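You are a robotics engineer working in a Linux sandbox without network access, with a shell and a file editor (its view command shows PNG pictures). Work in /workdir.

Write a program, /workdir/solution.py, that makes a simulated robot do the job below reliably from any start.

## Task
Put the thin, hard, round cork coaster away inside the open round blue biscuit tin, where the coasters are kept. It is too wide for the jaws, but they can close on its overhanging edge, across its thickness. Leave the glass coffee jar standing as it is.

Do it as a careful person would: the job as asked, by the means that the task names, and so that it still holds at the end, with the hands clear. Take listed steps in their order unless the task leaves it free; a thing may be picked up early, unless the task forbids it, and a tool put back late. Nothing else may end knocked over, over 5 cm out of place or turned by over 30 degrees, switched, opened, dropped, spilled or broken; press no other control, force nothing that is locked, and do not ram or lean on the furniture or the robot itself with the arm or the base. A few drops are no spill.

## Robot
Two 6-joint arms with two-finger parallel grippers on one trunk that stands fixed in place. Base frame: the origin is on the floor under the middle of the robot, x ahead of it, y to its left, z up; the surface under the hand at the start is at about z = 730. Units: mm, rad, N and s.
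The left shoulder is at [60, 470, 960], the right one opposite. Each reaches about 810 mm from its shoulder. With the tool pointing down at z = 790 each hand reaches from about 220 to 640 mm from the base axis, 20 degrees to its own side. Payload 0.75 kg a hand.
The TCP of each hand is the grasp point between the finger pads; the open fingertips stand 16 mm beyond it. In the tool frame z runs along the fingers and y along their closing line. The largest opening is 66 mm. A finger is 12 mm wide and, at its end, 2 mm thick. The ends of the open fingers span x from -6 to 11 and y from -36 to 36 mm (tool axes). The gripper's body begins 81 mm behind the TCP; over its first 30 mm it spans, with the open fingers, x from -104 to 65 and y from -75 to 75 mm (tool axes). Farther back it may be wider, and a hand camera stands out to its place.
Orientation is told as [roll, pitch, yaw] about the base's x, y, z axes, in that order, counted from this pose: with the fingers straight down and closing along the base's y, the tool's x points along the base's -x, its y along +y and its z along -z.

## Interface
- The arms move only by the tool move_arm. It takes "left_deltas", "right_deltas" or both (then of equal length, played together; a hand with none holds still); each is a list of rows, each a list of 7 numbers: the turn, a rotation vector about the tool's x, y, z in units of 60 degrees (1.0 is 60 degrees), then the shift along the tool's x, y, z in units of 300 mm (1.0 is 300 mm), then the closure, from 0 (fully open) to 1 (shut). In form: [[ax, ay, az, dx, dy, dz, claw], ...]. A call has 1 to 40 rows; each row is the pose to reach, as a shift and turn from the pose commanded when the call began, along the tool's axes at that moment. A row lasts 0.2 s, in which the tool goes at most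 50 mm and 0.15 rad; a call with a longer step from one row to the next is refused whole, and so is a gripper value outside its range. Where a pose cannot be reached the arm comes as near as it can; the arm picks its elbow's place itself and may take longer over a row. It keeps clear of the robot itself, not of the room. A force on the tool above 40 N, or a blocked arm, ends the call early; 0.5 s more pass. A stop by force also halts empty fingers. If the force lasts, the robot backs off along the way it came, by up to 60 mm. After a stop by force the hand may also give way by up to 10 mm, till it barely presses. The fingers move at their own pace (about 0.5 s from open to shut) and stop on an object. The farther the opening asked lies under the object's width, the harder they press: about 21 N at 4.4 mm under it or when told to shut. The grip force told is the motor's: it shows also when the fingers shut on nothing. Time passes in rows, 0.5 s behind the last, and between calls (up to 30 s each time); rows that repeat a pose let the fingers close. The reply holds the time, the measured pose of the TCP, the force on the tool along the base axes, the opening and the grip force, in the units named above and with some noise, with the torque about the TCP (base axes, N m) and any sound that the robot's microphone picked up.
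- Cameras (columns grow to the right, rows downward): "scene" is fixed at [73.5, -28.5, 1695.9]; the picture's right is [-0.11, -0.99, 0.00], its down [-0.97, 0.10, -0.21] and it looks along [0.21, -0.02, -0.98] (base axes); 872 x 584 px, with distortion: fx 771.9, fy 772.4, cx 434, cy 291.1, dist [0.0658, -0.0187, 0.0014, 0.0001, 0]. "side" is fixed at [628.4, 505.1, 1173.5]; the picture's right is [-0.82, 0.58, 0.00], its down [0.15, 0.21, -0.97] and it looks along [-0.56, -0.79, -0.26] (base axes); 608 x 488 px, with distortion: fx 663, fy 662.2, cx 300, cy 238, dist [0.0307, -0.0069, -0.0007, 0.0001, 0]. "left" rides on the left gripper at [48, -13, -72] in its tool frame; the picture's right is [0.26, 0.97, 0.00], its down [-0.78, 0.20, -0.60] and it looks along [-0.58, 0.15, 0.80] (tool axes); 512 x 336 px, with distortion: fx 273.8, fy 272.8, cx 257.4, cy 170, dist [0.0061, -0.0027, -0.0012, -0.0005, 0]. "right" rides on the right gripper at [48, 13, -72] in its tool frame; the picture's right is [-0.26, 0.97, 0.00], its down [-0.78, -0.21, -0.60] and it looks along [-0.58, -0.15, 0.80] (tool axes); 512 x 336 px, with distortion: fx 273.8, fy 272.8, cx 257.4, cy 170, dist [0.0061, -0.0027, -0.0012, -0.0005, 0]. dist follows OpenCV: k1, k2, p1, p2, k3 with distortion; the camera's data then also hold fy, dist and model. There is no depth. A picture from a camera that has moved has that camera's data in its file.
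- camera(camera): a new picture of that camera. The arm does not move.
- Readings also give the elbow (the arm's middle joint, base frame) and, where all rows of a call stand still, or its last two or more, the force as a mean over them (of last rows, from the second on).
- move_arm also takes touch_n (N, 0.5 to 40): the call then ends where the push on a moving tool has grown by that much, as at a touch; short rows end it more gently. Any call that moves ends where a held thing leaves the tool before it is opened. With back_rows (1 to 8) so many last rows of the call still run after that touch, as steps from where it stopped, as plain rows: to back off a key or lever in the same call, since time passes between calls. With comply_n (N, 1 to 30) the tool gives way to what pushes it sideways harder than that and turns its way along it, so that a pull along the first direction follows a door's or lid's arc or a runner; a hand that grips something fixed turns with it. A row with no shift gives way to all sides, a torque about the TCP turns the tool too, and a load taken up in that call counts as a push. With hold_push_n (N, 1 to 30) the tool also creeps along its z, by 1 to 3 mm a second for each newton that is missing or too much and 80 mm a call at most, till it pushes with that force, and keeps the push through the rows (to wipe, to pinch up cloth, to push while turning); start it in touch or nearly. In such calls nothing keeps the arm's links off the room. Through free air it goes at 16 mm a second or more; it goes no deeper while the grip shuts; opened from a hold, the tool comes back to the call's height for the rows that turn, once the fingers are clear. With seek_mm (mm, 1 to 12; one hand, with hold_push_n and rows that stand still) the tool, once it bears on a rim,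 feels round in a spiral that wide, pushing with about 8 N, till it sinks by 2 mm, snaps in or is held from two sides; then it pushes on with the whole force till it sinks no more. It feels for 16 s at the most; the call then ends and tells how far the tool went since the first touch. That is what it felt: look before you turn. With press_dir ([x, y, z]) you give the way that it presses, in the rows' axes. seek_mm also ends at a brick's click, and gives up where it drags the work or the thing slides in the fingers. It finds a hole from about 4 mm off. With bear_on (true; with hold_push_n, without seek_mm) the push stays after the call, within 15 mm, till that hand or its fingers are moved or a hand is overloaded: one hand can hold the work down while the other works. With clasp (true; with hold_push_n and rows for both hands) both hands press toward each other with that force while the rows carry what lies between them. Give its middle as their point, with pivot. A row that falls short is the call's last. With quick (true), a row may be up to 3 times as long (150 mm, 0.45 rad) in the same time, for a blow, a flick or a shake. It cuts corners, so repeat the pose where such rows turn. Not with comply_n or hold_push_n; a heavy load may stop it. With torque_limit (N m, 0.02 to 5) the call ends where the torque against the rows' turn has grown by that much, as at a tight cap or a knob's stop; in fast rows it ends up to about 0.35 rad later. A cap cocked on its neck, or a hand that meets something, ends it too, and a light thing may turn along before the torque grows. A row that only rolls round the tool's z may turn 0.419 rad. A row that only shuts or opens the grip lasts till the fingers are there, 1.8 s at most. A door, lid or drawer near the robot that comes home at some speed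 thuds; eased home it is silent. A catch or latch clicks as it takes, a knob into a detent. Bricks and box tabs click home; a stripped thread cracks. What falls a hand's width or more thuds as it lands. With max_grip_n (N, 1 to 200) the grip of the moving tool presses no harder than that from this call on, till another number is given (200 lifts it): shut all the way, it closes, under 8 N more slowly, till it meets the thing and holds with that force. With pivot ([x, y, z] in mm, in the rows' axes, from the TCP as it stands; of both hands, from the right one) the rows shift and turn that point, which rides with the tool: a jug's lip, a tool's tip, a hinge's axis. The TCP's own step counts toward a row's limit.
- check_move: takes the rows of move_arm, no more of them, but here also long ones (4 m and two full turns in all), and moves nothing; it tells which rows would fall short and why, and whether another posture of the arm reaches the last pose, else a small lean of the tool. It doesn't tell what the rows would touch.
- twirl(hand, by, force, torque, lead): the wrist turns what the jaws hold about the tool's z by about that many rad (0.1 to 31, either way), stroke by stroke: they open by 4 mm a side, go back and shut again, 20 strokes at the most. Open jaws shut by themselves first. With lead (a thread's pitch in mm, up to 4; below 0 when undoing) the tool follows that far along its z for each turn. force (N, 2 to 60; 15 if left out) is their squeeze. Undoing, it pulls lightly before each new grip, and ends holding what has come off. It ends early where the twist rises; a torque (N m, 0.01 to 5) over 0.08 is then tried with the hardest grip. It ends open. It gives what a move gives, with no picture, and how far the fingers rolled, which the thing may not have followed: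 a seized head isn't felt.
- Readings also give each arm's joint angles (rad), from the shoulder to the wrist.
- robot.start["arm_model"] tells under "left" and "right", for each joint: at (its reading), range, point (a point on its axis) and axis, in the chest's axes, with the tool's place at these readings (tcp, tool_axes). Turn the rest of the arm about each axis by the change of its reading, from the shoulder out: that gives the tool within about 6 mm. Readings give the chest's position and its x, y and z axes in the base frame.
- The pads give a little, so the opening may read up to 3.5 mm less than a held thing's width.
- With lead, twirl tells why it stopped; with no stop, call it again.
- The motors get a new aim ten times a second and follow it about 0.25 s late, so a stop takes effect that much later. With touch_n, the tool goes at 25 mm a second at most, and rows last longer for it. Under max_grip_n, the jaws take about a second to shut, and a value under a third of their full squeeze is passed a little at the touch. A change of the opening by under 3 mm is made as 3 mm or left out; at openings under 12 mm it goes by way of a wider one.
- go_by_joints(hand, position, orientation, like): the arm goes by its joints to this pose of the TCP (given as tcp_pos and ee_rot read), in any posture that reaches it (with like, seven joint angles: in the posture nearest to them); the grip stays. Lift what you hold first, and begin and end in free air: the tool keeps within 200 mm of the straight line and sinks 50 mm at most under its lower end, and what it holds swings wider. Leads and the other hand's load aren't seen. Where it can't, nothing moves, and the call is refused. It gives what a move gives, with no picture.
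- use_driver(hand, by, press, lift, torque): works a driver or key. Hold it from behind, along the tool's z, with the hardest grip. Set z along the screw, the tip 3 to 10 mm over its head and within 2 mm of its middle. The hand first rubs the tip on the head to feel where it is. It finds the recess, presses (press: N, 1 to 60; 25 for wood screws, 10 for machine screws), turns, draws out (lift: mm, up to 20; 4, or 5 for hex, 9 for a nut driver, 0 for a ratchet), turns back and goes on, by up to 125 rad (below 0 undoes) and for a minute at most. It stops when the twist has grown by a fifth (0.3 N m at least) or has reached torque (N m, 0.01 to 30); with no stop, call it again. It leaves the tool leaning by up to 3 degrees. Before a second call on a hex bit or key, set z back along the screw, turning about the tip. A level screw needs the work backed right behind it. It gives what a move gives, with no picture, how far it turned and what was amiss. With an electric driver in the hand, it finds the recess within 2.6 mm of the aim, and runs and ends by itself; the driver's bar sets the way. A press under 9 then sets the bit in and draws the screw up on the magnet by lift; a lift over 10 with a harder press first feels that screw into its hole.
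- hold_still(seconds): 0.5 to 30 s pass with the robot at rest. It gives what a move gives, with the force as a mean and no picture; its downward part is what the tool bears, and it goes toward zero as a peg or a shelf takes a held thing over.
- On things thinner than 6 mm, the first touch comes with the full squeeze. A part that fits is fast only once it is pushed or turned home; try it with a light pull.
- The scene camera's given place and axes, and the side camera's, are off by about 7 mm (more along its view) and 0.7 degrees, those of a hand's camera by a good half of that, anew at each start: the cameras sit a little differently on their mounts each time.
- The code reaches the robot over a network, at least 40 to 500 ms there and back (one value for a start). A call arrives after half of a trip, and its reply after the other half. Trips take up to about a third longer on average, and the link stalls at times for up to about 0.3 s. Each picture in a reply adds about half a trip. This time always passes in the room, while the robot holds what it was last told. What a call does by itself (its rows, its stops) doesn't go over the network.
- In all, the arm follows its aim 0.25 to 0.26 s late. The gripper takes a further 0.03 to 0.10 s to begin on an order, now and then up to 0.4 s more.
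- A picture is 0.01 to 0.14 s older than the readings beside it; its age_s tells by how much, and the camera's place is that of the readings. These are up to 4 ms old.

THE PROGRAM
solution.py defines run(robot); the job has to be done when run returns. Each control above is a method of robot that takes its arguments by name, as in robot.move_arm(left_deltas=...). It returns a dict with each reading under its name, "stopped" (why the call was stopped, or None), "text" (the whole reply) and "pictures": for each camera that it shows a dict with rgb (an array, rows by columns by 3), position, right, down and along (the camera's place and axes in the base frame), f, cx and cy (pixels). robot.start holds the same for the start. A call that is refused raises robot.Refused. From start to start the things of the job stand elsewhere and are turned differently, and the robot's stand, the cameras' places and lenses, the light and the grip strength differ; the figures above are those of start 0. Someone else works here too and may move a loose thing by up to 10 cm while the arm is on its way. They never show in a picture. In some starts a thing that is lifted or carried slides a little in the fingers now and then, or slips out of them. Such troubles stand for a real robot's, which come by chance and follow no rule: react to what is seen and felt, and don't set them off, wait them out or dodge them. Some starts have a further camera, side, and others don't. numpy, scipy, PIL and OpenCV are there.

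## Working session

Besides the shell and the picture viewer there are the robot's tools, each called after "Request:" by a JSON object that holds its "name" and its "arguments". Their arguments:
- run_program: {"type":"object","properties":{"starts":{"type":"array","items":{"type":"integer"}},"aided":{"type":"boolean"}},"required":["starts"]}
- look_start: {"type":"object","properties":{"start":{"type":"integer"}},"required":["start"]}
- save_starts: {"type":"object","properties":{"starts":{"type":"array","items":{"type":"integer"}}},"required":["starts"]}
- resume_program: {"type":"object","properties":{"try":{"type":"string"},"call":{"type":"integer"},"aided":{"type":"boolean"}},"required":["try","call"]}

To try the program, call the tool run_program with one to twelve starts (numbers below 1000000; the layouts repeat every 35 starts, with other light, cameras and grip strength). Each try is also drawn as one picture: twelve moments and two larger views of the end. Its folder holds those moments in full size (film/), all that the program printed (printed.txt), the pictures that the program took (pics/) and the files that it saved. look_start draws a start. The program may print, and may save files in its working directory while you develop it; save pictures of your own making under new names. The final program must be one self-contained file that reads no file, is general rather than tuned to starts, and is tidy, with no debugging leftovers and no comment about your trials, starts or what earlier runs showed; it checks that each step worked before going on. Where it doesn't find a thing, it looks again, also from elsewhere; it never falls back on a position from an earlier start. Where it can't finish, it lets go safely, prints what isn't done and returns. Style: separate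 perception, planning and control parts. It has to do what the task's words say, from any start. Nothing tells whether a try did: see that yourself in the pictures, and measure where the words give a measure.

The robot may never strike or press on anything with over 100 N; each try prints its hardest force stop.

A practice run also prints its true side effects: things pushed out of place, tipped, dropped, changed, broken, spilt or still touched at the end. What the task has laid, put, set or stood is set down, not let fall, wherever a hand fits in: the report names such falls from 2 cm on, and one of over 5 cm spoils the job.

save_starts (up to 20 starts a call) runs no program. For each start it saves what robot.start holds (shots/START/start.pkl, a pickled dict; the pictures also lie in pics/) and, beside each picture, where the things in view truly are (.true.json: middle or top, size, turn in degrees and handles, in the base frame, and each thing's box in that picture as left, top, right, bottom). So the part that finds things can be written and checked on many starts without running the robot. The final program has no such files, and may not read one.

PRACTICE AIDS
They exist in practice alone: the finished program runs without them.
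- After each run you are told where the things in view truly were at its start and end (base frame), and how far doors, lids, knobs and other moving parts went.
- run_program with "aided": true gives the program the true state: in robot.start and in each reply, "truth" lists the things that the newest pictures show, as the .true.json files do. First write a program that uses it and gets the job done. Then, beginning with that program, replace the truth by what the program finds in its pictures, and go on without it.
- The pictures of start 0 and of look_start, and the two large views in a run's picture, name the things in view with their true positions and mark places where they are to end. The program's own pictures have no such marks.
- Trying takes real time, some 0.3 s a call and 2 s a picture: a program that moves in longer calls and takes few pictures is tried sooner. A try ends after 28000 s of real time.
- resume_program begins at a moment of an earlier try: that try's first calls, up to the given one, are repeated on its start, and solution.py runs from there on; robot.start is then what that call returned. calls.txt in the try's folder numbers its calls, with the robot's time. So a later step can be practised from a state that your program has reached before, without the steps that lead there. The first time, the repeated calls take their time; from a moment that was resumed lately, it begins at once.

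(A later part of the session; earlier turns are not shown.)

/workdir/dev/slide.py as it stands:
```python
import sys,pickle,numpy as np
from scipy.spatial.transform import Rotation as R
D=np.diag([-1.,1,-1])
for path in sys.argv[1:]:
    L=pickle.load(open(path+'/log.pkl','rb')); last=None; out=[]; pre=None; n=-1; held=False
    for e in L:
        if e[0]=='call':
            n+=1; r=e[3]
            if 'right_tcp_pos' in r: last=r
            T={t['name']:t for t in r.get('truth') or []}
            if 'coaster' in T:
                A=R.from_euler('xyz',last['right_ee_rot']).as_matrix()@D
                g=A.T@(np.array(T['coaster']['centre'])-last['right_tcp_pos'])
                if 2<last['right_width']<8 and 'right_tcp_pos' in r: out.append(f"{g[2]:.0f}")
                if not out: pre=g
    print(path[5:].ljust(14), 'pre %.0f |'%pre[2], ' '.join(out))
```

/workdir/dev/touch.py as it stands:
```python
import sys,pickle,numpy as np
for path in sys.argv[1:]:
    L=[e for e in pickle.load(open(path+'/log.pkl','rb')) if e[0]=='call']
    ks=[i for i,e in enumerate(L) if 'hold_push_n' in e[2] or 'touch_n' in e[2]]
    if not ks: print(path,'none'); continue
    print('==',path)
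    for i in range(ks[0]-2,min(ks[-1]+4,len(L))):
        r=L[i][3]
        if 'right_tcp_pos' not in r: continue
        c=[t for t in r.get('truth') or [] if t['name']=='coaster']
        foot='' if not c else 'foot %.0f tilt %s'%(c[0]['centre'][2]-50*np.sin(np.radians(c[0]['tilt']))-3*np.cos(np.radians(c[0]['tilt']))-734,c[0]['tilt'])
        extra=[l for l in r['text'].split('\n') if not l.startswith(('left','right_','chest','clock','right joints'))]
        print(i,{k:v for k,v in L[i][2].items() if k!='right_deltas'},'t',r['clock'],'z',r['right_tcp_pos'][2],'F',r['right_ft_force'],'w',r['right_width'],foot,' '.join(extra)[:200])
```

Request:
{"name": "run_program", "arguments": {"starts": [8,21,24,25,32,103,111,1], "aided": true}}

```text
start 8: the program ran to its end; ended at 82 s after 58 calls; force stops 0; side effects: none; picture: runs/023_start8/film.png
truly, at the start (base frame, mm): coaster middle [289.0, 130.0, 899.0], turned -90.0 degrees; biscuit tin middle [345.0, -273.0, 772.0], turned 87.0 degrees; lid middle [289.0, 130.0, 883.0], turned -90.0 degrees; coffee jar middle [289.0, 130.0, 811.0], turned -90.0 degrees; cup middle [503.0, 33.0, 767.0], turned -86.0 degrees; kettle switch middle [615.0, -246.0, 929.0], turned to -0.0 degrees (shut 0.0, open 14.0); saucer middle [502.0, 50.0, 741.0], turned -90.0 degrees; kettle lid middle [629.0, -155.0, 924.0], turned to -0.0 degrees (shut 0.0, open 82.0); silver sachet middle [537.0, 198.0, 733.0]; electric kettle middle [624.0, -190.0, 831.0], turned -99.0 degrees; matt spoon middle [736.0, 48.0, 805.0], turned -35.0 degrees; wooden cutlery holder middle [727.0, 60.0, 776.0], turned -91.0 degrees
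truly, at the end (base frame, mm): coaster middle [366.0, -258.0, 737.0], turned -128.0 degrees; biscuit tin middle [345.0, -273.0, 772.0], turned 87.0 degrees; lid middle [289.0, 130.0, 883.0], turned -90.0 degrees; coffee jar middle [289.0, 130.0, 811.0], turned -90.0 degrees; car leaflet middle [559.0, -702.0, 729.0], its own corners [[696.0, -583.0, 729.0], [401.0, -612.0, 729.0], [422.0, -821.0, 729.0], [717.0, -792.0, 730.0]], 100% lying open; kettle switch middle [615.0, -246.0, 929.0], turned to -0.0 degrees (shut 0.0, open 14.0)
truly, parts that move: kettle switch turns from 0 (shut) to 14 (open) degrees: -0 at the start, -0 to -0 on the way, -0 at the end; kettle lid turns from 0 (shut) to 82 (open) degrees: -0 at the start, -0 to -0 on the way, -0 at the end
The coaster is in the tin.

start 21: the program ran to its end; ended at 73 s after 57 calls; force stops 0; side effects: none; picture: runs/023_start21/film.png
truly, at the start (base frame, mm): coaster middle [400.0, 38.0, 899.0], turned -90.0 degrees; biscuit tin middle [345.0, -243.0, 772.0], turned -78.0 degrees; lid middle [400.0, 38.0, 883.0], turned -90.0 degrees; coffee jar middle [400.0, 38.0, 811.0], turned -90.0 degrees; cup middle [614.0, -59.0, 767.0], turned -86.0 degrees; kettle switch middle [726.0, -338.0, 929.0], turned to -0.0 degrees (shut 0.0, open 14.0); silver sachet middle [587.0, 198.0, 733.0]; saucer middle [613.0, -42.0, 741.0], turned -90.0 degrees; kettle lid middle [740.0, -247.0, 924.0], turned to -0.0 degrees (shut 0.0, open 82.0)
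truly, at the end (base frame, mm): coaster middle [364.0, -225.0, 737.0], turned -115.0 degrees; biscuit tin middle [345.0, -243.0, 772.0], turned -78.0 degrees; lid middle [400.0, 38.0, 883.0], turned -90.0 degrees; car leaflet middle [609.0, -702.0, 729.0], its own corners [[746.0, -583.0, 729.0], [451.0, -612.0, 729.0], [472.0, -821.0, 729.0], [767.0, -792.0, 730.0]], 100% lying open
truly, parts that move: kettle switch turns from 0 (shut) to 14 (open) degrees: -0 at the start, -0 to -0 on the way, -0 at the end; kettle lid turns from 0 (shut) to 82 (open) degrees: -0 at the start, -0 to -0 on the way, -0 at the end
The coaster is in the tin.

start 24: the program ran to its end; ended at 87 s after 57 calls; force stops 0; side effects: none; picture: runs/023_start24/film.png
truly, at the start (base frame, mm): coaster middle [400.0, -24.0, 899.0], turned -90.0 degrees; biscuit tin middle [339.0, -246.0, 772.0], turned -12.0 degrees; lid middle [400.0, -24.0, 883.0], turned -90.0 degrees; coffee jar middle [400.0, -24.0, 811.0], turned -90.0 degrees; silver sachet middle [587.0, 148.0, 733.0]; cup middle [614.0, -121.0, 767.0], turned -86.0 degrees; saucer middle [613.0, -104.0, 741.0], turned -90.0 degrees; kettle switch middle [726.0, -400.0, 929.0], turned to -0.0 degrees (shut 0.0, open 14.0); kettle lid middle [740.0, -310.0, 924.0], turned to -0.0 degrees (shut 0.0, open 82.0)
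truly, at the end (base frame, mm): coaster middle [356.0, -221.0, 737.0], turned -112.0 degrees; biscuit tin middle [339.0, -246.0, 772.0], turned -12.0 degrees; kettle switch middle [726.0, -400.0, 929.0], turned to -0.0 degrees (shut 0.0, open 14.0)
truly, parts that move: kettle switch turns from 0 (shut) to 14 (open) degrees: -0 at the start, -0 to -0 on the way, -0 at the end; kettle lid turns from 0 (shut) to 82 (open) degrees: -0 at the start, -0 to -0 on the way, -0 at the end
The coaster is in the tin.

start 25: the program ran to its end; ended at 70 s after 56 calls; force stops 0; side effects: none; picture: runs/023_start25/film.png
truly, at the start (base frame, mm): coaster middle [350.0, -55.0, 899.0], turned -90.0 degrees; biscuit tin middle [428.0, -399.0, 772.0], turned 150.0 degrees; lid middle [350.0, -55.0, 883.0], turned -90.0 degrees; coffee jar middle [350.0, -55.0, 811.0], turned -90.0 degrees; kettle switch middle [676.0, -431.0, 929.0], turned to -0.0 degrees (shut 0.0, open 14.0); kettle lid middle [690.0, -340.0, 924.0], turned to -0.0 degrees (shut 0.0, open 82.0)
truly, at the end (base frame, mm): coaster middle [448.0, -396.0, 737.0], turned -143.0 degrees; biscuit tin middle [428.0, -399.0, 772.0], turned 150.0 degrees; kettle switch middle [676.0, -431.0, 929.0], turned to -0.0 degrees (shut 0.0, open 14.0); kettle lid middle [690.0, -340.0, 924.0], turned to -0.0 degrees (shut 0.0, open 82.0); car leaflet middle [559.0, -752.0, 729.0], its own corners [[696.0, -633.0, 729.0], [401.0, -662.0, 729.0], [422.0, -871.0, 729.0], [717.0, -842.0, 730.0]], 100% lying open
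truly, parts that move: kettle switch turns from 0 (shut) to 14 (open) degrees: -0 at the start, -0 to -0 on the way, -0 at the end; kettle lid turns from 0 (shut) to 82 (open) degrees: -0 at the start, -0 to -0 on the way, -0 at the end
The coaster is in the tin.

start 32: the program ran to its end; ended at 71 s after 56 calls; force stops 0; side effects: none; picture: runs/023_start32/film.png
truly, at the start (base frame, mm): coaster middle [350.0, 40.0, 899.0], turned -90.0 degrees; biscuit tin middle [429.0, -359.0, 772.0], turned 105.0 degrees; lid middle [350.0, 40.0, 883.0], turned -90.0 degrees; coffee jar middle [350.0, 40.0, 811.0], turned -90.0 degrees; kettle switch middle [676.0, -336.0, 929.0], turned to -0.0 degrees (shut 0.0, open 14.0); cup middle [564.0, -57.0, 767.0], turned -86.0 degrees; saucer middle [563.0, -40.0, 741.0], turned -90.0 degrees; kettle lid middle [690.0, -246.0, 924.0], turned to -0.0 degrees (shut 0.0, open 82.0); silver sachet middle [537.0, 198.0, 733.0]
truly, at the end (base frame, mm): coaster middle [457.0, -353.0, 737.0], turned -137.0 degrees; biscuit tin middle [429.0, -359.0, 772.0], turned 105.0 degrees; car leaflet middle [559.0, -702.0, 729.0], its own corners [[696.0, -583.0, 729.0], [401.0, -612.0, 729.0], [422.0, -821.0, 729.0], [717.0, -792.0, 730.0]], 100% lying open; lid middle [350.0, 40.0, 883.0], turned -90.0 degrees; kettle switch middle [676.0, -336.0, 929.0], turned to -0.0 degrees (shut 0.0, open 14.0)
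truly, parts that move: kettle switch turns from 0 (shut) to 14 (open) degrees: -0 at the start, -0 to -0 on the way, -0 at the end; kettle lid turns from 0 (shut) to 82 (open) degrees: -0 at the start, -0 to -0 on the way, -0 at the end
The coaster is in the tin.

start 103: the program ran to its end; ended at 86 s after 58 calls; force stops 0; side effects: none; picture: runs/023_start103/film.png
truly, at the start (base frame, mm): coaster middle [257.0, 180.0, 899.0], turned -90.0 degrees; biscuit tin middle [294.0, -145.0, 772.0], turned -48.0 degrees; lid middle [257.0, 180.0, 883.0], turned -90.0 degrees; coffee jar middle [257.0, 180.0, 811.0], turned -90.0 degrees; kettle switch middle [583.0, -196.0, 929.0], turned to -0.0 degrees (shut 0.0, open 14.0); kettle lid middle [597.0, -105.0, 924.0], turned to -0.0 degrees (shut 0.0, open 82.0); cup middle [471.0, 83.0, 767.0], turned -86.0 degrees; saucer middle [470.0, 100.0, 741.0], turned -90.0 degrees; electric kettle middle [592.0, -140.0, 831.0], turned -99.0 degrees
truly, at the end (base frame, mm): coaster middle [311.0, -121.0, 737.0], turned -115.0 degrees; biscuit tin middle [294.0, -145.0, 772.0], turned -48.0 degrees; lid middle [257.0, 180.0, 883.0], turned -90.0 degrees; coffee jar middle [257.0, 180.0, 811.0], turned -90.0 degrees; car leaflet middle [609.0, -652.0, 729.0], its own corners [[746.0, -533.0, 729.0], [451.0, -562.0, 729.0], [472.0, -771.0, 729.0], [767.0, -742.0, 730.0]], 100% lying open
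truly, parts that move: kettle switch turns from 0 (shut) to 14 (open) degrees: -0 at the start, -0 to -0 on the way, -0 at the end; kettle lid turns from 0 (shut) to 82 (open) degrees: -0 at the start, -0 to -0 on the way, -0 at the end
The coaster is in the tin.

start 111: the program ran to its end; ended at 92 s after 56 calls; force stops 0; side effects: none; picture: runs/023_start111/film.png
truly, at the start (base frame, mm): coaster middle [350.0, -42.0, 899.0], turned -90.0 degrees; biscuit tin middle [382.0, -424.0, 772.0], turned 34.0 degrees; lid middle [350.0, -42.0, 883.0], turned -90.0 degrees; coffee jar middle [350.0, -42.0, 811.0], turned -90.0 degrees; cup middle [564.0, -139.0, 767.0], turned -86.0 degrees; saucer middle [563.0, -122.0, 741.0], turned -90.0 degrees; kettle switch middle [676.0, -418.0, 929.0], turned to -0.0 degrees (shut 0.0, open 14.0); kettle lid middle [690.0, -327.0, 924.0], turned to -0.0 degrees (shut 0.0, open 82.0); silver sachet middle [537.0, 198.0, 733.0]
truly, at the end (base frame, mm): coaster middle [405.0, -411.0, 737.0], turned -140.0 degrees; biscuit tin middle [382.0, -424.0, 772.0], turned 34.0 degrees; kettle switch middle [676.0, -418.0, 929.0], turned to -0.0 degrees (shut 0.0, open 14.0); car leaflet middle [559.0, -702.0, 729.0], its own corners [[696.0, -583.0, 729.0], [401.0, -612.0, 729.0], [422.0, -821.0, 729.0], [717.0, -792.0, 730.0]], 100% lying open
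truly, parts that move: kettle switch turns from 0 (shut) to 14 (open) degrees: -0 at the start, -0 to -0 on the way, -0 at the end; kettle lid turns from 0 (shut) to 82 (open) degrees: -0 at the start, -0 to -0 on the way, -0 at the end
The coaster is in the tin.

start 1: the program ran to its end; ended at 74 s after 56 calls; force stops 0; side effects: none; picture: runs/023_start1/film.png
truly, at the start (base frame, mm): coaster middle [270.0, 130.0, 899.0], turned -90.0 degrees; biscuit tin middle [273.0, -87.0, 772.0], turned 152.0 degrees; lid middle [270.0, 130.0, 883.0], turned -90.0 degrees; coffee jar middle [270.0, 130.0, 811.0], turned -90.0 degrees
truly, at the end (base frame, mm): coaster middle [292.0, -74.0, 737.0], turned -96.0 degrees; biscuit tin middle [273.0, -87.0, 772.0], turned 152.0 degrees; lid middle [270.0, 130.0, 883.0], turned -90.0 degrees; coffee jar middle [270.0, 130.0, 811.0], turned -90.0 degrees; car leaflet middle [559.0, -702.0, 729.0], its own corners [[696.0, -583.0, 729.0], [401.0, -612.0, 729.0], [422.0, -821.0, 729.0], [717.0, -792.0, 730.0]], 100% lying open
truly, parts that move: kettle lid turns from 0 (shut) to 82 (open) degrees: -0 at the start, -0 to -0 on the way, -0 at the end
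The coaster is in the tin.
```

```bash
cd /workdir && python dev/slide.py runs/023_*; python dev/touch.py runs/023_* | grep -v "^[0-9]* {} .* w [56][0-9]" | cut -c1-110
```

```text
023_start1     pre 45 | 45 45 45 45 24 24 23 26 26 26 27 26 26 26
023_start103   pre 53 | 53 53 58 60 60 37 38 38 42 42 42 42 47 47 46 46
023_start111   pre 50 | 51 51 51 51 30 31 29 30 29 29 36 36 37 36 36
023_start21    pre 52 | 52 52 52 52 30 32 33 32 32 32 31 32 32 32 31
023_start24    pre 51 | 51 51 51 51 30 30 30 30 29 29 36 36 36 39 39
023_start25    pre 51 | 51 51 51 51 29 30 30 31 30 30 30 30 30 30 29
023_start32    pre 52 | 53 52 53 52 30 31 30 29 30 29 36 37 37 40 41
023_start8     pre 53 | 54 54 53 53 54 33 35 35 33 39 39 39 40 39 40 40
== runs/023_start1
45 {} t 55.2 z 844.1 F [2.4, 3.6, 4.7] w 4.9 foot 35 tilt 78 
47 {'touch_n': 12.0} t 57.5 z 814.7 F [-0.9, -2.9, -3.8] w 4.9 foot 6 tilt 79 stopped in row 7 (right hand): t
48 {'touch_n': 12.0} t 59.7 z 814.8 F [0.1, 0.6, -0.7] w 4.9 foot 6 tilt 78 stopped in row 8 (right hand): the
49 {} t 61.0 z 815.2 F [-7.0, -9.4, -0.6] w 19.8 foot -0 tilt 75 
== runs/023_start103
47 {} t 64.6 z 857.8 F [-7.3, -9.2, 2.5] w 5.0 foot 28 tilt 78 
49 {'touch_n': 12.0} t 67.7 z 828.4 F [4.7, 2.8, 1.6] w 5.1 foot -1 tilt 80 stopped in row 10 (right hand): th
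50 {'touch_n': 12.0} t 70.2 z 827.8 F [-2.1, -2.7, 0.2] w 5.0 foot -1 tilt 78 stopped in row 9 (right hand): t
51 {} t 71.6 z 827.9 F [2.4, 4.1, 0.9] w 20.0 foot -1 tilt 74 
== runs/023_start111
46 {} t 71.1 z 856.7 F [2.3, -0.8, 6.7] w 4.8 foot 39 tilt 74 
48 {'touch_n': 12.0} t 74.7 z 816.5 F [1.4, 0.1, -0.7] w 4.8 foot -1 tilt 74 stopped in row 10 (right hand): t
49 {'touch_n': 12.0} t 77.0 z 816.3 F [4.1, -0.2, 2.7] w 4.8 foot -1 tilt 74 stopped in row 7 (right hand): th
50 {} t 78.5 z 816.3 F [3.1, 0.2, 0.0] w 19.8 foot -1 tilt 69 
== runs/023_start21
46 {} t 53.5 z 853.9 F [2.0, 1.3, 6.2] w 4.8 foot 40 tilt 76 
48 {'touch_n': 12.0} t 56.3 z 813.8 F [1.1, 1.2, 1.3] w 4.8 foot -0 tilt 77 stopped in row 10 (right hand): th
49 {'touch_n': 12.0} t 58.9 z 813.7 F [-3.5, -2.7, 10.2] w 4.8 foot -0 tilt 77 
50 {} t 60.9 z 813.8 F [-1.4, -0.6, -0.9] w 19.8 foot -0 tilt 71 
== runs/023_start24
46 {} t 66.0 z 852.9 F [-1.1, 0.7, 6.7] w 4.9 foot 35 tilt 76 
48 {'touch_n': 12.0} t 69.1 z 821.5 F [-1.3, -0.3, 1.4] w 5.2 foot -0 tilt 77 stopped in row 9 (right hand): t
49 {'touch_n': 12.0} t 71.2 z 821.2 F [-1.8, -1.7, -0.9] w 4.9 foot -0 tilt 75 stopped in row 6 (right hand): 
50 {} t 72.7 z 821.0 F [4.8, 5.6, 0.4] w 19.9 foot -1 tilt 70 
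== runs/023_start25
46 {} t 52.9 z 851.6 F [1.3, -0.5, 6.5] w 4.9 foot 40 tilt 76 
48 {'touch_n': 12.0} t 55.2 z 819.5 F [3.1, 0.8, -5.1] w 4.9 foot 7 tilt 77 stopped in row 8 (right hand): the
49 {'touch_n': 12.0} t 57.9 z 813.5 F [-11.4, -2.3, 4.2] w 4.9 foot 2 tilt 76 
50 {} t 59.0 z 813.5 F [-8.6, -1.9, 5.0] w 20.1 foot -0 tilt 72 
== runs/023_start32
46 {} t 54.0 z 853.3 F [1.4, -0.2, 6.3] w 4.8 foot 35 tilt 77 
48 {'touch_n': 12.0} t 56.6 z 821.7 F [-2.0, -1.4, 0.5] w 4.8 foot -1 tilt 78 stopped in row 9 (right hand): t
49 {'touch_n': 12.0} t 58.7 z 821.4 F [-2.4, -0.6, 0.4] w 4.8 foot -1 tilt 77 stopped in row 7 (right hand): t
50 {} t 59.9 z 821.3 F [5.3, 1.5, 1.2] w 19.8 foot -0 tilt 72 
== runs/023_start8
47 {} t 62.5 z 855.4 F [0.3, 0.6, 7.5] w 5.0 foot 35 tilt 76 
49 {'touch_n': 12.0} t 65.4 z 821.1 F [-1.0, 0.0, 0.3] w 5.0 foot -0 tilt 77 stopped in row 9 (right hand): th
50 {'touch_n': 12.0} t 67.5 z 820.9 F [1.0, 1.8, -0.2] w 5.0 foot -0 tilt 77 stopped in row 7 (right hand): th
51 {} t 68.6 z 820.7 F [0.3, -1.8, -0.9] w 20.0 foot -0 tilt 71 
```

```bash
cd /workdir && cat build.sh && wc -l src/*.py dev/*.py && cat src/a_head.py src/b_percep.py
```

```text
#!/bin/bash
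cd /workdir
cat src/a_head.py src/b_percep.py src/c_plan.py src/d_control.py > solution.py
[ "$1" = final ] || cat dev/wrap.py >> solution.py
python -c "import solution"
    78 src/a_head.py
   363 src/b_percep.py
   150 src/c_plan.py
   330 src/d_control.py
     8 dev/cm.py
    14 dev/crop.py
    13 dev/dump.py
    40 dev/ev1.py
    20 dev/ev2.py
    19 dev/ev_scene.py
    11 dev/exp_touch.py
    73 dev/fingerfit.py
    22 dev/inhand.py
    16 dev/lid.py
    10 dev/ov.py
    11 dev/pics.py
    54 dev/probe2.py
    16 dev/probe_lib.py
    27 dev/rep.py
    32 dev/replay.py
    16 dev/slide.py
   757 dev/sol_v1.py
    17 dev/sv.py
    13 dev/touch.py
    32 dev/util.py
    63 dev/wrap.py
  2205 total
"""Put the cork coaster, which lies on the coffee jar, away in the biscuit tin.

The right hand pinches the coaster's overhanging edge, carries it to the tin, stands it on the
tin's floor and lets it slide down the lower finger until it lies flat.  The scene camera finds
things roughly.  The hand camera, calibrated on the fingers, measures them relative to the hand.
Lengths are in mm and angles in rad.
"""
from dataclasses import dataclass, field, replace

import cv2
import numpy as np
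from scipy.ndimage import map_coordinates, uniform_filter1d
from scipy.spatial.transform import Rotation

UP = np.array([0.0, 0.0, 1.0])
NO_TURN = np.zeros(3)


@dataclass(frozen=True)
class Cylinder:
    """A round thing's size, and the colour step by which its outline shows."""
    radius: float
    height: float
    colour: tuple  # weights on log R, G, B: higher on the thing than round it
    step: float


COASTER = Cylinder(50.0, 6.0, (1, -1, 0), 0.12)
LID = Cylinder(33.0, 26.0, (-1, 0, 1), 0.35)
TIN = Cylinder(98.0, 85.0, (0, -1, 1), 0.2)
TABLE_Z = 730.0
TIN_Z = TABLE_Z + TIN.height / 2
TIN_FLOOR = 4.0

JAW_OPEN = 66.0
TIP_X, TIP_Z = 3.0, 16.0  # the middle of a fingertip in the tool frame
FINGERS_DOWN = np.diag([-1.0, 1.0, -1.0])  # the tool's axes at zero roll, pitch and yaw
JAWS_LEVEL = np.array([[0.0, 1.0, 0.0], [0.0, 0.0, 1.0], [1.0, 0.0, 0.0]]).T  # fingers ahead, tool y up
SHOULDERS = {"left": np.array([60.0, 470.0, 0.0]), "right": np.array([60.0, -470.0, 0.0])}


@dataclass(frozen=True)
class Pose:
    """The TCP's place, the tool's axes as columns, and the opening of the jaws."""
    position: np.ndarray
    axes: np.ndarray
    opening: float

    @classmethod
    def read(cls, reading, side):
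        axes = Rotation.from_euler("xyz", reading[f"{side}_ee_rot"]).as_matrix() @ FINGERS_DOWN
        return cls(np.array(reading[f"{side}_tcp_pos"], float), axes, reading[f"{side}_width"])

    def shifted(self, shift):
        return replace(self, position=self.position + shift)


def unit(v):
    return v / np.linalg.norm(v, axis=-1, keepdims=True)


def turn(rotvec):
    return Rotation.from_rotvec(rotvec).as_matrix()


def turn_between(axes, other):
    """The rotation vector, along the first axes, that takes them to the other axes."""
    return Rotation.from_matrix(axes.T @ other).as_rotvec()


def lattice(*axes):
    return np.stack(np.meshgrid(*axes, indexing="ij"), -1).reshape(-1, len(axes))


def span(half, step):
    return step * np.arange(-round(half / step), round(half / step) + 1)


# ---------------------------------------------------------------------------------- perception

EDGE_NOISE = 1.2  # px; generous, because neighbouring edge points err together
HEIGHT_SLACK = 60.0  # how far a camera's errors may take a thing from its true height

# A finger as (x, distance from its gripping face at the tip, z) in the tool frame.
FINGER_EDGES = np.array([[[13.53, 13.1, -10], [8.04, 2.26, 16]],
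                         [[8.04, 0, 16], [-1.68, 0, 16]],
                         [[-1.68, 0, 16], [-10.97, 2.58, -10]]])
FINGER_BODY = np.array([[8, 2.5, 16], [8, 0, 16], [-2, 0, 16], [14, 13, -10], [18, 20, -28], [18, 4.5, -28],
                        [-24, 6, -45], [-24, 26, -45]])
FINGER_KNUCKLE = np.array([[x, y, z] for x, z in ((19, -28), (26, -38), (27, -50), (18, -68), (-24, -62))
                           for y in (1.6 - 0.1 * z, 27)])


@dataclass
class View:
    """A picture with its camera's pose; a hand camera turns about its pivot, the TCP."""
    picture: dict
    position: np.ndarray
    axes: np.ndarray  # rows: right, down, along
    pivot: np.ndarray
    hidden: np.ndarray  # pixels in which something stands in the way

    @classmethod
    def of(cls, picture):
        position = np.array(picture["position"], float)
        axes = np.array([picture["right"], picture["down"], picture["along"]], float)
        return cls(picture, position, axes, position, np.zeros(picture["rgb"].shape[:2], np.uint8))

    def placed(self, pivot, rotation):
        """The view after a rigid motion that takes the pivot to a new place."""
        position = pivot + rotation @ (self.position - self.pivot)
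        return replace(self, position=position, axes=self.axes @ rotation.T, pivot=pivot)

    def turned(self, rotvec):
        return self.placed(self.pivot, turn(rotvec))

    def project(self, points):
        p = self.picture
        c = (points - self.position) @ self.axes.T
        depth = np.maximum(c[..., 2], 1.0)
        x, y = c[..., 0] / depth, c[..., 1] / depth
        k1, k2, p1, p2, k3 = p.get("dist", (0,) * 5)
        r2 = np.minimum(x * x + y * y, 2.0)
        radial = 1 + r2 * (k1 + r2 * (k2 + r2 * k3))
        u = x * radial + 2 * p1 * x * y + p2 * (r2 + 2 * x * x)
        v = y * radial + 2 * p2 * x * y + p1 * (r2 + 2 * y * y)
        return np.stack([p["f"] * u + p["cx"], p.get("fy", p["f"]) * v + p["cy"]], -1)

    def shows(self, pixels, border=3):
        rows, columns = self.hidden.shape
        u, v = pixels[..., 0], pixels[..., 1]
        inside = (u >= border) & (u < columns - border) & (v >= border) & (v < rows - border)
        return inside & (self.hidden[np.clip(v, 0, rows - 1).astype(int), np.clip(u, 0, columns - 1).astype(int)] == 0)

    def behind(self, points, margin):
        """The same view with the convex body round these points counted as standing in the way."""
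        hull = cv2.convexHull(np.clip(self.project(points), -5000, 5000).round().astype(np.int32))
        hidden = self.hidden.copy()
        cv2.fillConvexPoly(hidden, hull, 1)
        cv2.polylines(hidden, [hull], True, 1, 2 * margin + 1)
        return replace(self, hidden=hidden)

    def channel(self, weights, blur=1.0):
        """A mix of the logarithms of R, G and B; weights that add up to 0 cancel shadows."""
        rgb = cv2.GaussianBlur(self.picture["rgb"].astype(np.float32), (0, 0), blur)
        return np.log(rgb + 10) @ np.array(weights, np.float32)


@dataclass(frozen=True)
class Sighting:
    """Where an upright cylinder is and how far the hand is turned from its reading, with their covariance."""
    centre: np.ndarray
    hand_error: np.ndarray = field(default_factory=lambda: NO_TURN)
    covariance: np.ndarray = field(default_factory=lambda: np.zeros((6, 6)))
    support: float = 0.0  # share of the visible outline that lies on an edge
    visible: float = 0.0  # share of the outline that is in view

    def loosened(self, centre_slack, error_slack):
        slack = np.r_[np.broadcast_to(centre_slack, 3), np.broadcast_to(error_slack, 3)]
        return replace(self, covariance=self.covariance + np.diag(slack ** 2))


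def sample(image, pixels, order=1):
    return map_coordinates(image, [pixels[..., 1], pixels[..., 0]], order=order, mode="nearest")


def edge_normals(view, points, tangents):
    pixels = view.project(points)
    along = unit(view.project(points + 0.1 * tangents) - pixels + 1e-12)
    return pixels, np.stack([along[..., 1], -along[..., 0]], -1)


def contrast(view, image, pixels, normals, margin, step):
    """How well outlines part high values inside from low ones outside, from -1 to 1."""
    drop = sample(image, pixels - margin * normals, 0) - sample(image, pixels + margin * normals, 0)
    seen = view.shows(pixels)
    return (np.clip(drop / step, -1, 1) * seen).sum(-1) / np.maximum(seen.sum(-1), 0.6 * seen.shape[-1])


def profiles(image, pixels, normals, offsets):
    """The image's values along the normals, averaged over a few pixels to the sides."""
    lines = pixels[:, None] + offsets[:, None] * normals[:, None]
    across = normals[:, None, ::-1] * [-1, 1]
    return np.mean([sample(image, lines + k * across) for k in (-2, 0, 2)], 0)


def find_edges(view, image, pixels, normals, reach, step):
    """Where the image falls from its inner level along each normal, and whether it does so clearly."""
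    offsets = span(reach + 3, 0.5)
    smooth = uniform_filter1d(profiles(image, pixels, normals, offsets), 5, axis=1)
    seen = view.shows(pixels[:, None] + offsets[:, None] * normals[:, None], 0)
    level = np.percentile(smooth[seen[:, 0], 0], 40) if seen[:, 0].any() else 0
    smooth = np.maximum(smooth, level - 1.6 * step)
    fall, offsets = (smooth[:, :-8] - smooth[:, 8:]) * (seen[:, :-8] & seen[:, 8:]), offsets[4:-4]
    best = (np.tanh(fall / (1.5 * step)) * (1 - 0.25 * (offsets / (reach + 1)) ** 2)).argmax(1)
    edges = pixels + offsets[best, None] * normals
    for _ in range(2):
        edges = edges + halfway(view, edges, normals)[:, None] * normals
    return edges, (fall[np.arange(len(best)), best] > 0.45 * step) & view.shows(edges) & view.shows(pixels)


def halfway(view, pixels, normals):
    """How far along the normals the colour is halfway between that on either side."""
    rgb = np.moveaxis(view.picture["rgb"], 2, 0).astype(np.float32)
    colours = np.stack([profiles(plane, pixels, normals, span(4, 0.5)) for plane in rgb], -1)
    inner, outer = colours[:, :3].mean(1, keepdims=True), colours[:, -3:].mean(1, keepdims=True)
    share = ((colours[:, 3:-3] - (inner + outer) / 2) * (inner - outer)).sum(-1) / (((inner - outer) ** 2).sum(-1) + 100)
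    return 0.5 * np.clip(share, -0.5, 0.5).sum(1)


def adjust(misses, state, mean, covariance, outlier):
    """The shift and turn that make the misses small, weighed against a prior, and their covariance."""
    prior = np.linalg.inv(covariance)
    nudges = np.array([1e-2] * 3 + [1e-4] * 3)
    for _ in range(5):
        values = misses(state)
        slopes = np.stack([misses(state + nudge) - values for nudge in np.diag(nudges)]) / nudges[:, None]
        weighted = slopes / (1 + (values / outlier) ** 2) / EDGE_NOISE ** 2
        covariance = np.linalg.inv(prior + weighted @ slopes.T)
        state = state - covariance @ (prior @ (state - mean) + weighted @ values)
    return state, covariance


def rim_directions(count):
    angles = 2 * np.pi * np.arange(count) / count
    return np.stack([np.cos(angles), np.sin(angles), np.zeros(count)], -1)


def cylinder_points(shape, centre):
    ring = centre + shape.radius * rim_directions(96)
    return np.vstack([ring + UP * shape.height / 2, ring - UP * shape.height / 2])


def outline(view, shape, centre, count):
    """Points, relative to the centre, and tangents along an upright cylinder's outline in the view."""
    points = cylinder_points(shape, 0)
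    hull = cv2.convexHull(view.project(centre + points).astype(np.float32), returnPoints=False)[:, 0]
    corners = points[np.r_[hull, hull[0]]]
    steps = np.linalg.norm(np.diff(unit(centre + corners - view.position), axis=0), axis=1)
    legs = np.interp((np.arange(count) + 0.5) / count * steps.sum(), np.r_[0, steps.cumsum()], np.arange(len(corners)))
    starts, ends = corners[legs.astype(int)], corners[legs.astype(int) + 1]
    return starts + legs[:, None] % 1 * (ends - starts), unit(ends - starts)


def search(view, shape, centres, margin):
    """Of the candidate centres, a few distinct ones at which the cylinder's rims fit best."""
    image = view.channel(shape.colour, blur=max(1.0, margin / 2.5))
    out = rim_directions(32)
    scores = []
    for part in np.array_split(centres, len(centres) // 4000 + 1):
        to_camera = view.position - part
        near_end = np.where(to_camera[:, 2:] >= 0, 1.0, -1.0)
        end = np.where(to_camera @ out.T > shape.radius, -near_end, near_end)
        points = part[:, None] + shape.radius * out + end[..., None] * UP * shape.height / 2
        pixels, normals = edge_normals(view, points, near_end[..., None] * np.cross(out, UP))
        scores.append(contrast(view, image, pixels, normals, margin, shape.step))
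    scores, best = np.concatenate(scores), []
    while len(best) < 4 and scores.max() > 0.2:
        best.append(centres[scores.argmax()])
        off_ray = np.cross(centres - view.position, unit(best[-1] - view.position))
        scores[np.linalg.norm(off_ray, axis=1) < 0.4 * shape.radius] = 0
    return best


def fit(view, shape, prior, centre, reaches=(12, 8, 5, 3), count=160):
    """Update a sighting with the edges of this view, beginning at the given centre."""
    image = view.channel(shape.colour)
    mean, state = np.r_[prior.centre, prior.hand_error], np.r_[centre, prior.hand_error]
    for reach in reaches:
        turned = view.turned(state[3:])
        points, tangents = outline(turned, shape, state[:3], count)
        pixels, normals = edge_normals(turned, state[:3] + points, tangents)
        edges, clear = find_edges(turned, image, pixels, normals, reach, shape.step)

        def misses(x):
            at, outward = edge_normals(view.turned(x[3:]), x[:3] + points[clear], tangents[clear])
            return ((edges[clear] - at) * outward).sum(1)

        state, covariance = adjust(misses, state, mean, prior.covariance, reach / 3)
    seen = turned.shows(pixels).sum()
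    support = np.sum(np.abs(misses(state)) < 1.5) / max(seen, 1)
    return Sighting(state[:3], state[3:], covariance, support, seen / count)


def locate(view, shape, prior, centres, margin):
    """The best sighting of the cylinder near the candidate centres, or None.  A round thing of
    another size fits only at another height, by which it is told apart."""
    starts = search(view.turned(prior.hand_error), shape, centres, margin)
    sightings = [fit(view, shape, prior, centre) for centre in starts]
    sightings = [sighting for sighting in sightings if np.abs(centres[:, 2] - sighting.centre[2]).min() < HEIGHT_SLACK]
    return max(sightings, key=lambda sighting: sighting.support * min(sighting.visible, 0.4), default=None)


def fingers(points, opening):
    """Points given on one finger, placed on both fingers of the tool."""
    return [(points + [0, opening / 2, 0]) * [1, side, 1] for side in (-1, 1)]


def finger_outline(opening):
    points, tangents = [], []
    for side, edges in zip((-1, 1), fingers(FINGER_EDGES, opening)):
        for (start, end), count in zip(edges, (14, 7, 14)):
            points.append(start + np.linspace(0.12, 0.88, count)[:, None] * (end - start))
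            tangents.append(np.tile(-side * unit(end - start), (count, 1)))
    return np.vstack(points), np.vstack(tangents)


def calibrate_mount(nominal, shots):
    """The hand camera's true pose in the tool frame, from the fingers' outlines in (picture, opening) shots."""
    darkness = (-1 / 3,) * 3
    views = [replace(nominal, picture=picture) for picture, _ in shots]
    outlines = [finger_outline(opening) for _, opening in shots]
    images = [view.channel(darkness, 0.8) for view in views]

    def mounted(view, x):
        return replace(view, position=view.position + x[:3], axes=view.axes @ turn(x[3:]).T)

    shifts = lattice(span(12, 1.2), span(12, 1.2), span(20, 2.0)) @ nominal.axes
    scores = 0
    for view, image, (points, tangents) in zip(views, images, outlines):
        pixels, normals = edge_normals(view, points - shifts[:, None], tangents)
        scores = scores + contrast(view, image, pixels, normals, 3, 0.6)
    state = np.r_[shifts[scores.argmax()], 0, 0, 0]
    slack = np.array([20, 20, 20, 0.01, 0.01, 0.01])
    for reach in (5, 3, 2):
        found = [find_edges(view, image, *edge_normals(mounted(view, state), *lines), reach, 0.5)
                 for view, image, lines in zip(views, images, outlines)]

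        def misses(x):
            parts = []
            for view, lines, (edges, clear) in zip(views, outlines, found):
                pixels, normals = edge_normals(mounted(view, x), *lines)
                parts.append(((edges - pixels) * normals).sum(1)[clear])
            return np.concatenate(parts)

        state, _ = adjust(misses, state, np.zeros(6), np.diag(slack ** 2), reach / 3)
    support = np.sum(np.abs(misses(state)) < 1) / sum(len(points) for points, _ in outlines)
    return mounted(nominal, state), support


class HandCamera:
    """The right hand's camera, whose views are tied to the fingers and not to its given mount."""

    def __init__(self, robot):
        self.robot = robot
        tool = Pose.read(robot.start, "right")
        view = replace(View.of(robot.start["pictures"]["right"]), pivot=tool.position)
        self.nominal = self.mount = view.placed(np.zeros(3), tool.axes.T)
        self.shots = [(view.picture, tool.opening)]

    def shoot(self):
        return self.robot.camera(camera="right")["pictures"]["right"]

    def calibrate(self, opening):
        """Add a picture of the empty fingers to the calibration; tell how well they fit."""
        self.shots.append((self.shoot(), opening))
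        self.mount, support = calibrate_mount(self.nominal, self.shots)
        return support

    def look(self, opening):
        """A new view in the base frame, as the arm's readings place the hand."""
        picture = self.shoot()
        view = replace(self.mount, picture=picture)
        for part in fingers(FINGER_BODY, opening) + fingers(FINGER_KNUCKLE, opening):
            view = view.behind(part, 3)
        given = View.of(picture)
        tool_axes = Rotation.from_matrix(given.axes.T @ self.nominal.axes).as_matrix()
        return view.placed(given.position - tool_axes @ self.nominal.position, tool_axes)


def scene_view(robot):
    return View.of(robot.camera(camera="scene")["pictures"]["scene"])


def survey(view):
    """Roughly where a view of the whole table shows the coaster and the tin; None for one not seen."""
    def spot(shape, heights):
        centres = lattice(np.arange(100, 760, 8.0), np.arange(-700, 450, 8.0), heights)
        sighting = locate(view, shape, Sighting(centres.mean(0)).loosened(1000, 1e-4), centres, 5)
        return sighting.centre if sighting and sighting.support > 0.5 and sighting.visible > 0.4 else None

    coaster, tin = spot(COASTER, TABLE_Z + np.arange(5, 220, 42.0)), spot(TIN, [TIN_Z])
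    height_error = 0 if tin is None else tin[2] - TIN_Z
    return [None if centre is None else centre - height_error * UP for centre in (coaster, tin)]


def sight_coaster(view, prior, spread):
    """The coaster, lying level within the spread of where it is expected, or None."""
    centres = prior.centre + lattice(span(spread, 4), span(spread, 4), span(0.7 * spread, 5))
    sighting = locate(view, COASTER, prior, centres, 6)
    return sighting if sighting and sighting.support > 0.6 and sighting.visible > 0.3 else None


def track_coaster(view, last):
    """The coaster after a short step of the hand, or None if it isn't near its last place."""
    sighting = fit(view, COASTER, last.loosened(1.0, 0.006), last.centre, reaches=(18, 10, 6, 3))
    return sighting if sighting.support > 0.6 else None


def sight_lid(view, coaster):
    """The centre of the lid under a sighted coaster, or None."""
    clear = view.turned(coaster.hand_error).behind(cylinder_points(COASTER, coaster.centre), 3)
    under = coaster.centre - UP * (COASTER.height + LID.height) / 2
    sighting = locate(clear, LID, Sighting(under).loosened([20, 20, 0.2], 1e-4),
                      under + lattice(span(30, 2), span(30, 2), [0]), 4)
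    return sighting.centre if sighting and sighting.support > 0.5 and sighting.visible > 0.25 else None


def sight_tin(view, prior, spread):
    """The tin, standing within the spread of where it is expected, or None."""
    centres = prior.centre + lattice(span(spread, 4), span(spread, 4), span(8, 8))
    sighting = locate(view, TIN, prior, centres, 7)
    return sighting if sighting and sighting.support > 0.55 and sighting.visible > 0.15 else None


def track_tin(view, last):
    """The tin after a step of the hand, or None if it isn't near its last place."""
    sighting = fit(view, TIN, last.loosened([2.5, 2.5, 0.7], 0.008), last.centre, reaches=(18, 10, 6, 3))
    return sighting if sighting.support > 0.55 and sighting.visible > 0.04 else None


def behind_held_coaster(view, tool, grip):
    """The view with the coaster in the fingers counted as standing in the way."""
    disc = cylinder_points(COASTER, JAWS_LEVEL @ grip) @ JAWS_LEVEL
    return view.behind(tool.position + disc @ tool.axes.T, 10)


def lies_in(coaster, tin):
    """Whether a coaster with this centre is inside the tin."""
    return np.linalg.norm((coaster - tin)[:2]) < TIN.radius and coaster[2] < tin[2] + TIN.height / 2


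def sees_coaster_in_tin(view, guess):
    """Whether a view from above shows the coaster lying flat on the tin's floor."""
    tin = sight_tin(view, guess, 40)
    if not tin:
        return False
    floor = tin.centre + (TIN_FLOOR + (COASTER.height - TIN.height) / 2) * UP
    coaster = locate(view.turned(tin.hand_error), COASTER, Sighting(floor).loosened([50, 50, 5], 1e-4),
                     floor + lattice(span(52, 4), span(52, 4), [0]), 5)
    return bool(coaster) and coaster.support > 0.6 and coaster.visible > 0.3 and lies_in(coaster.centre, tin.centre)
```

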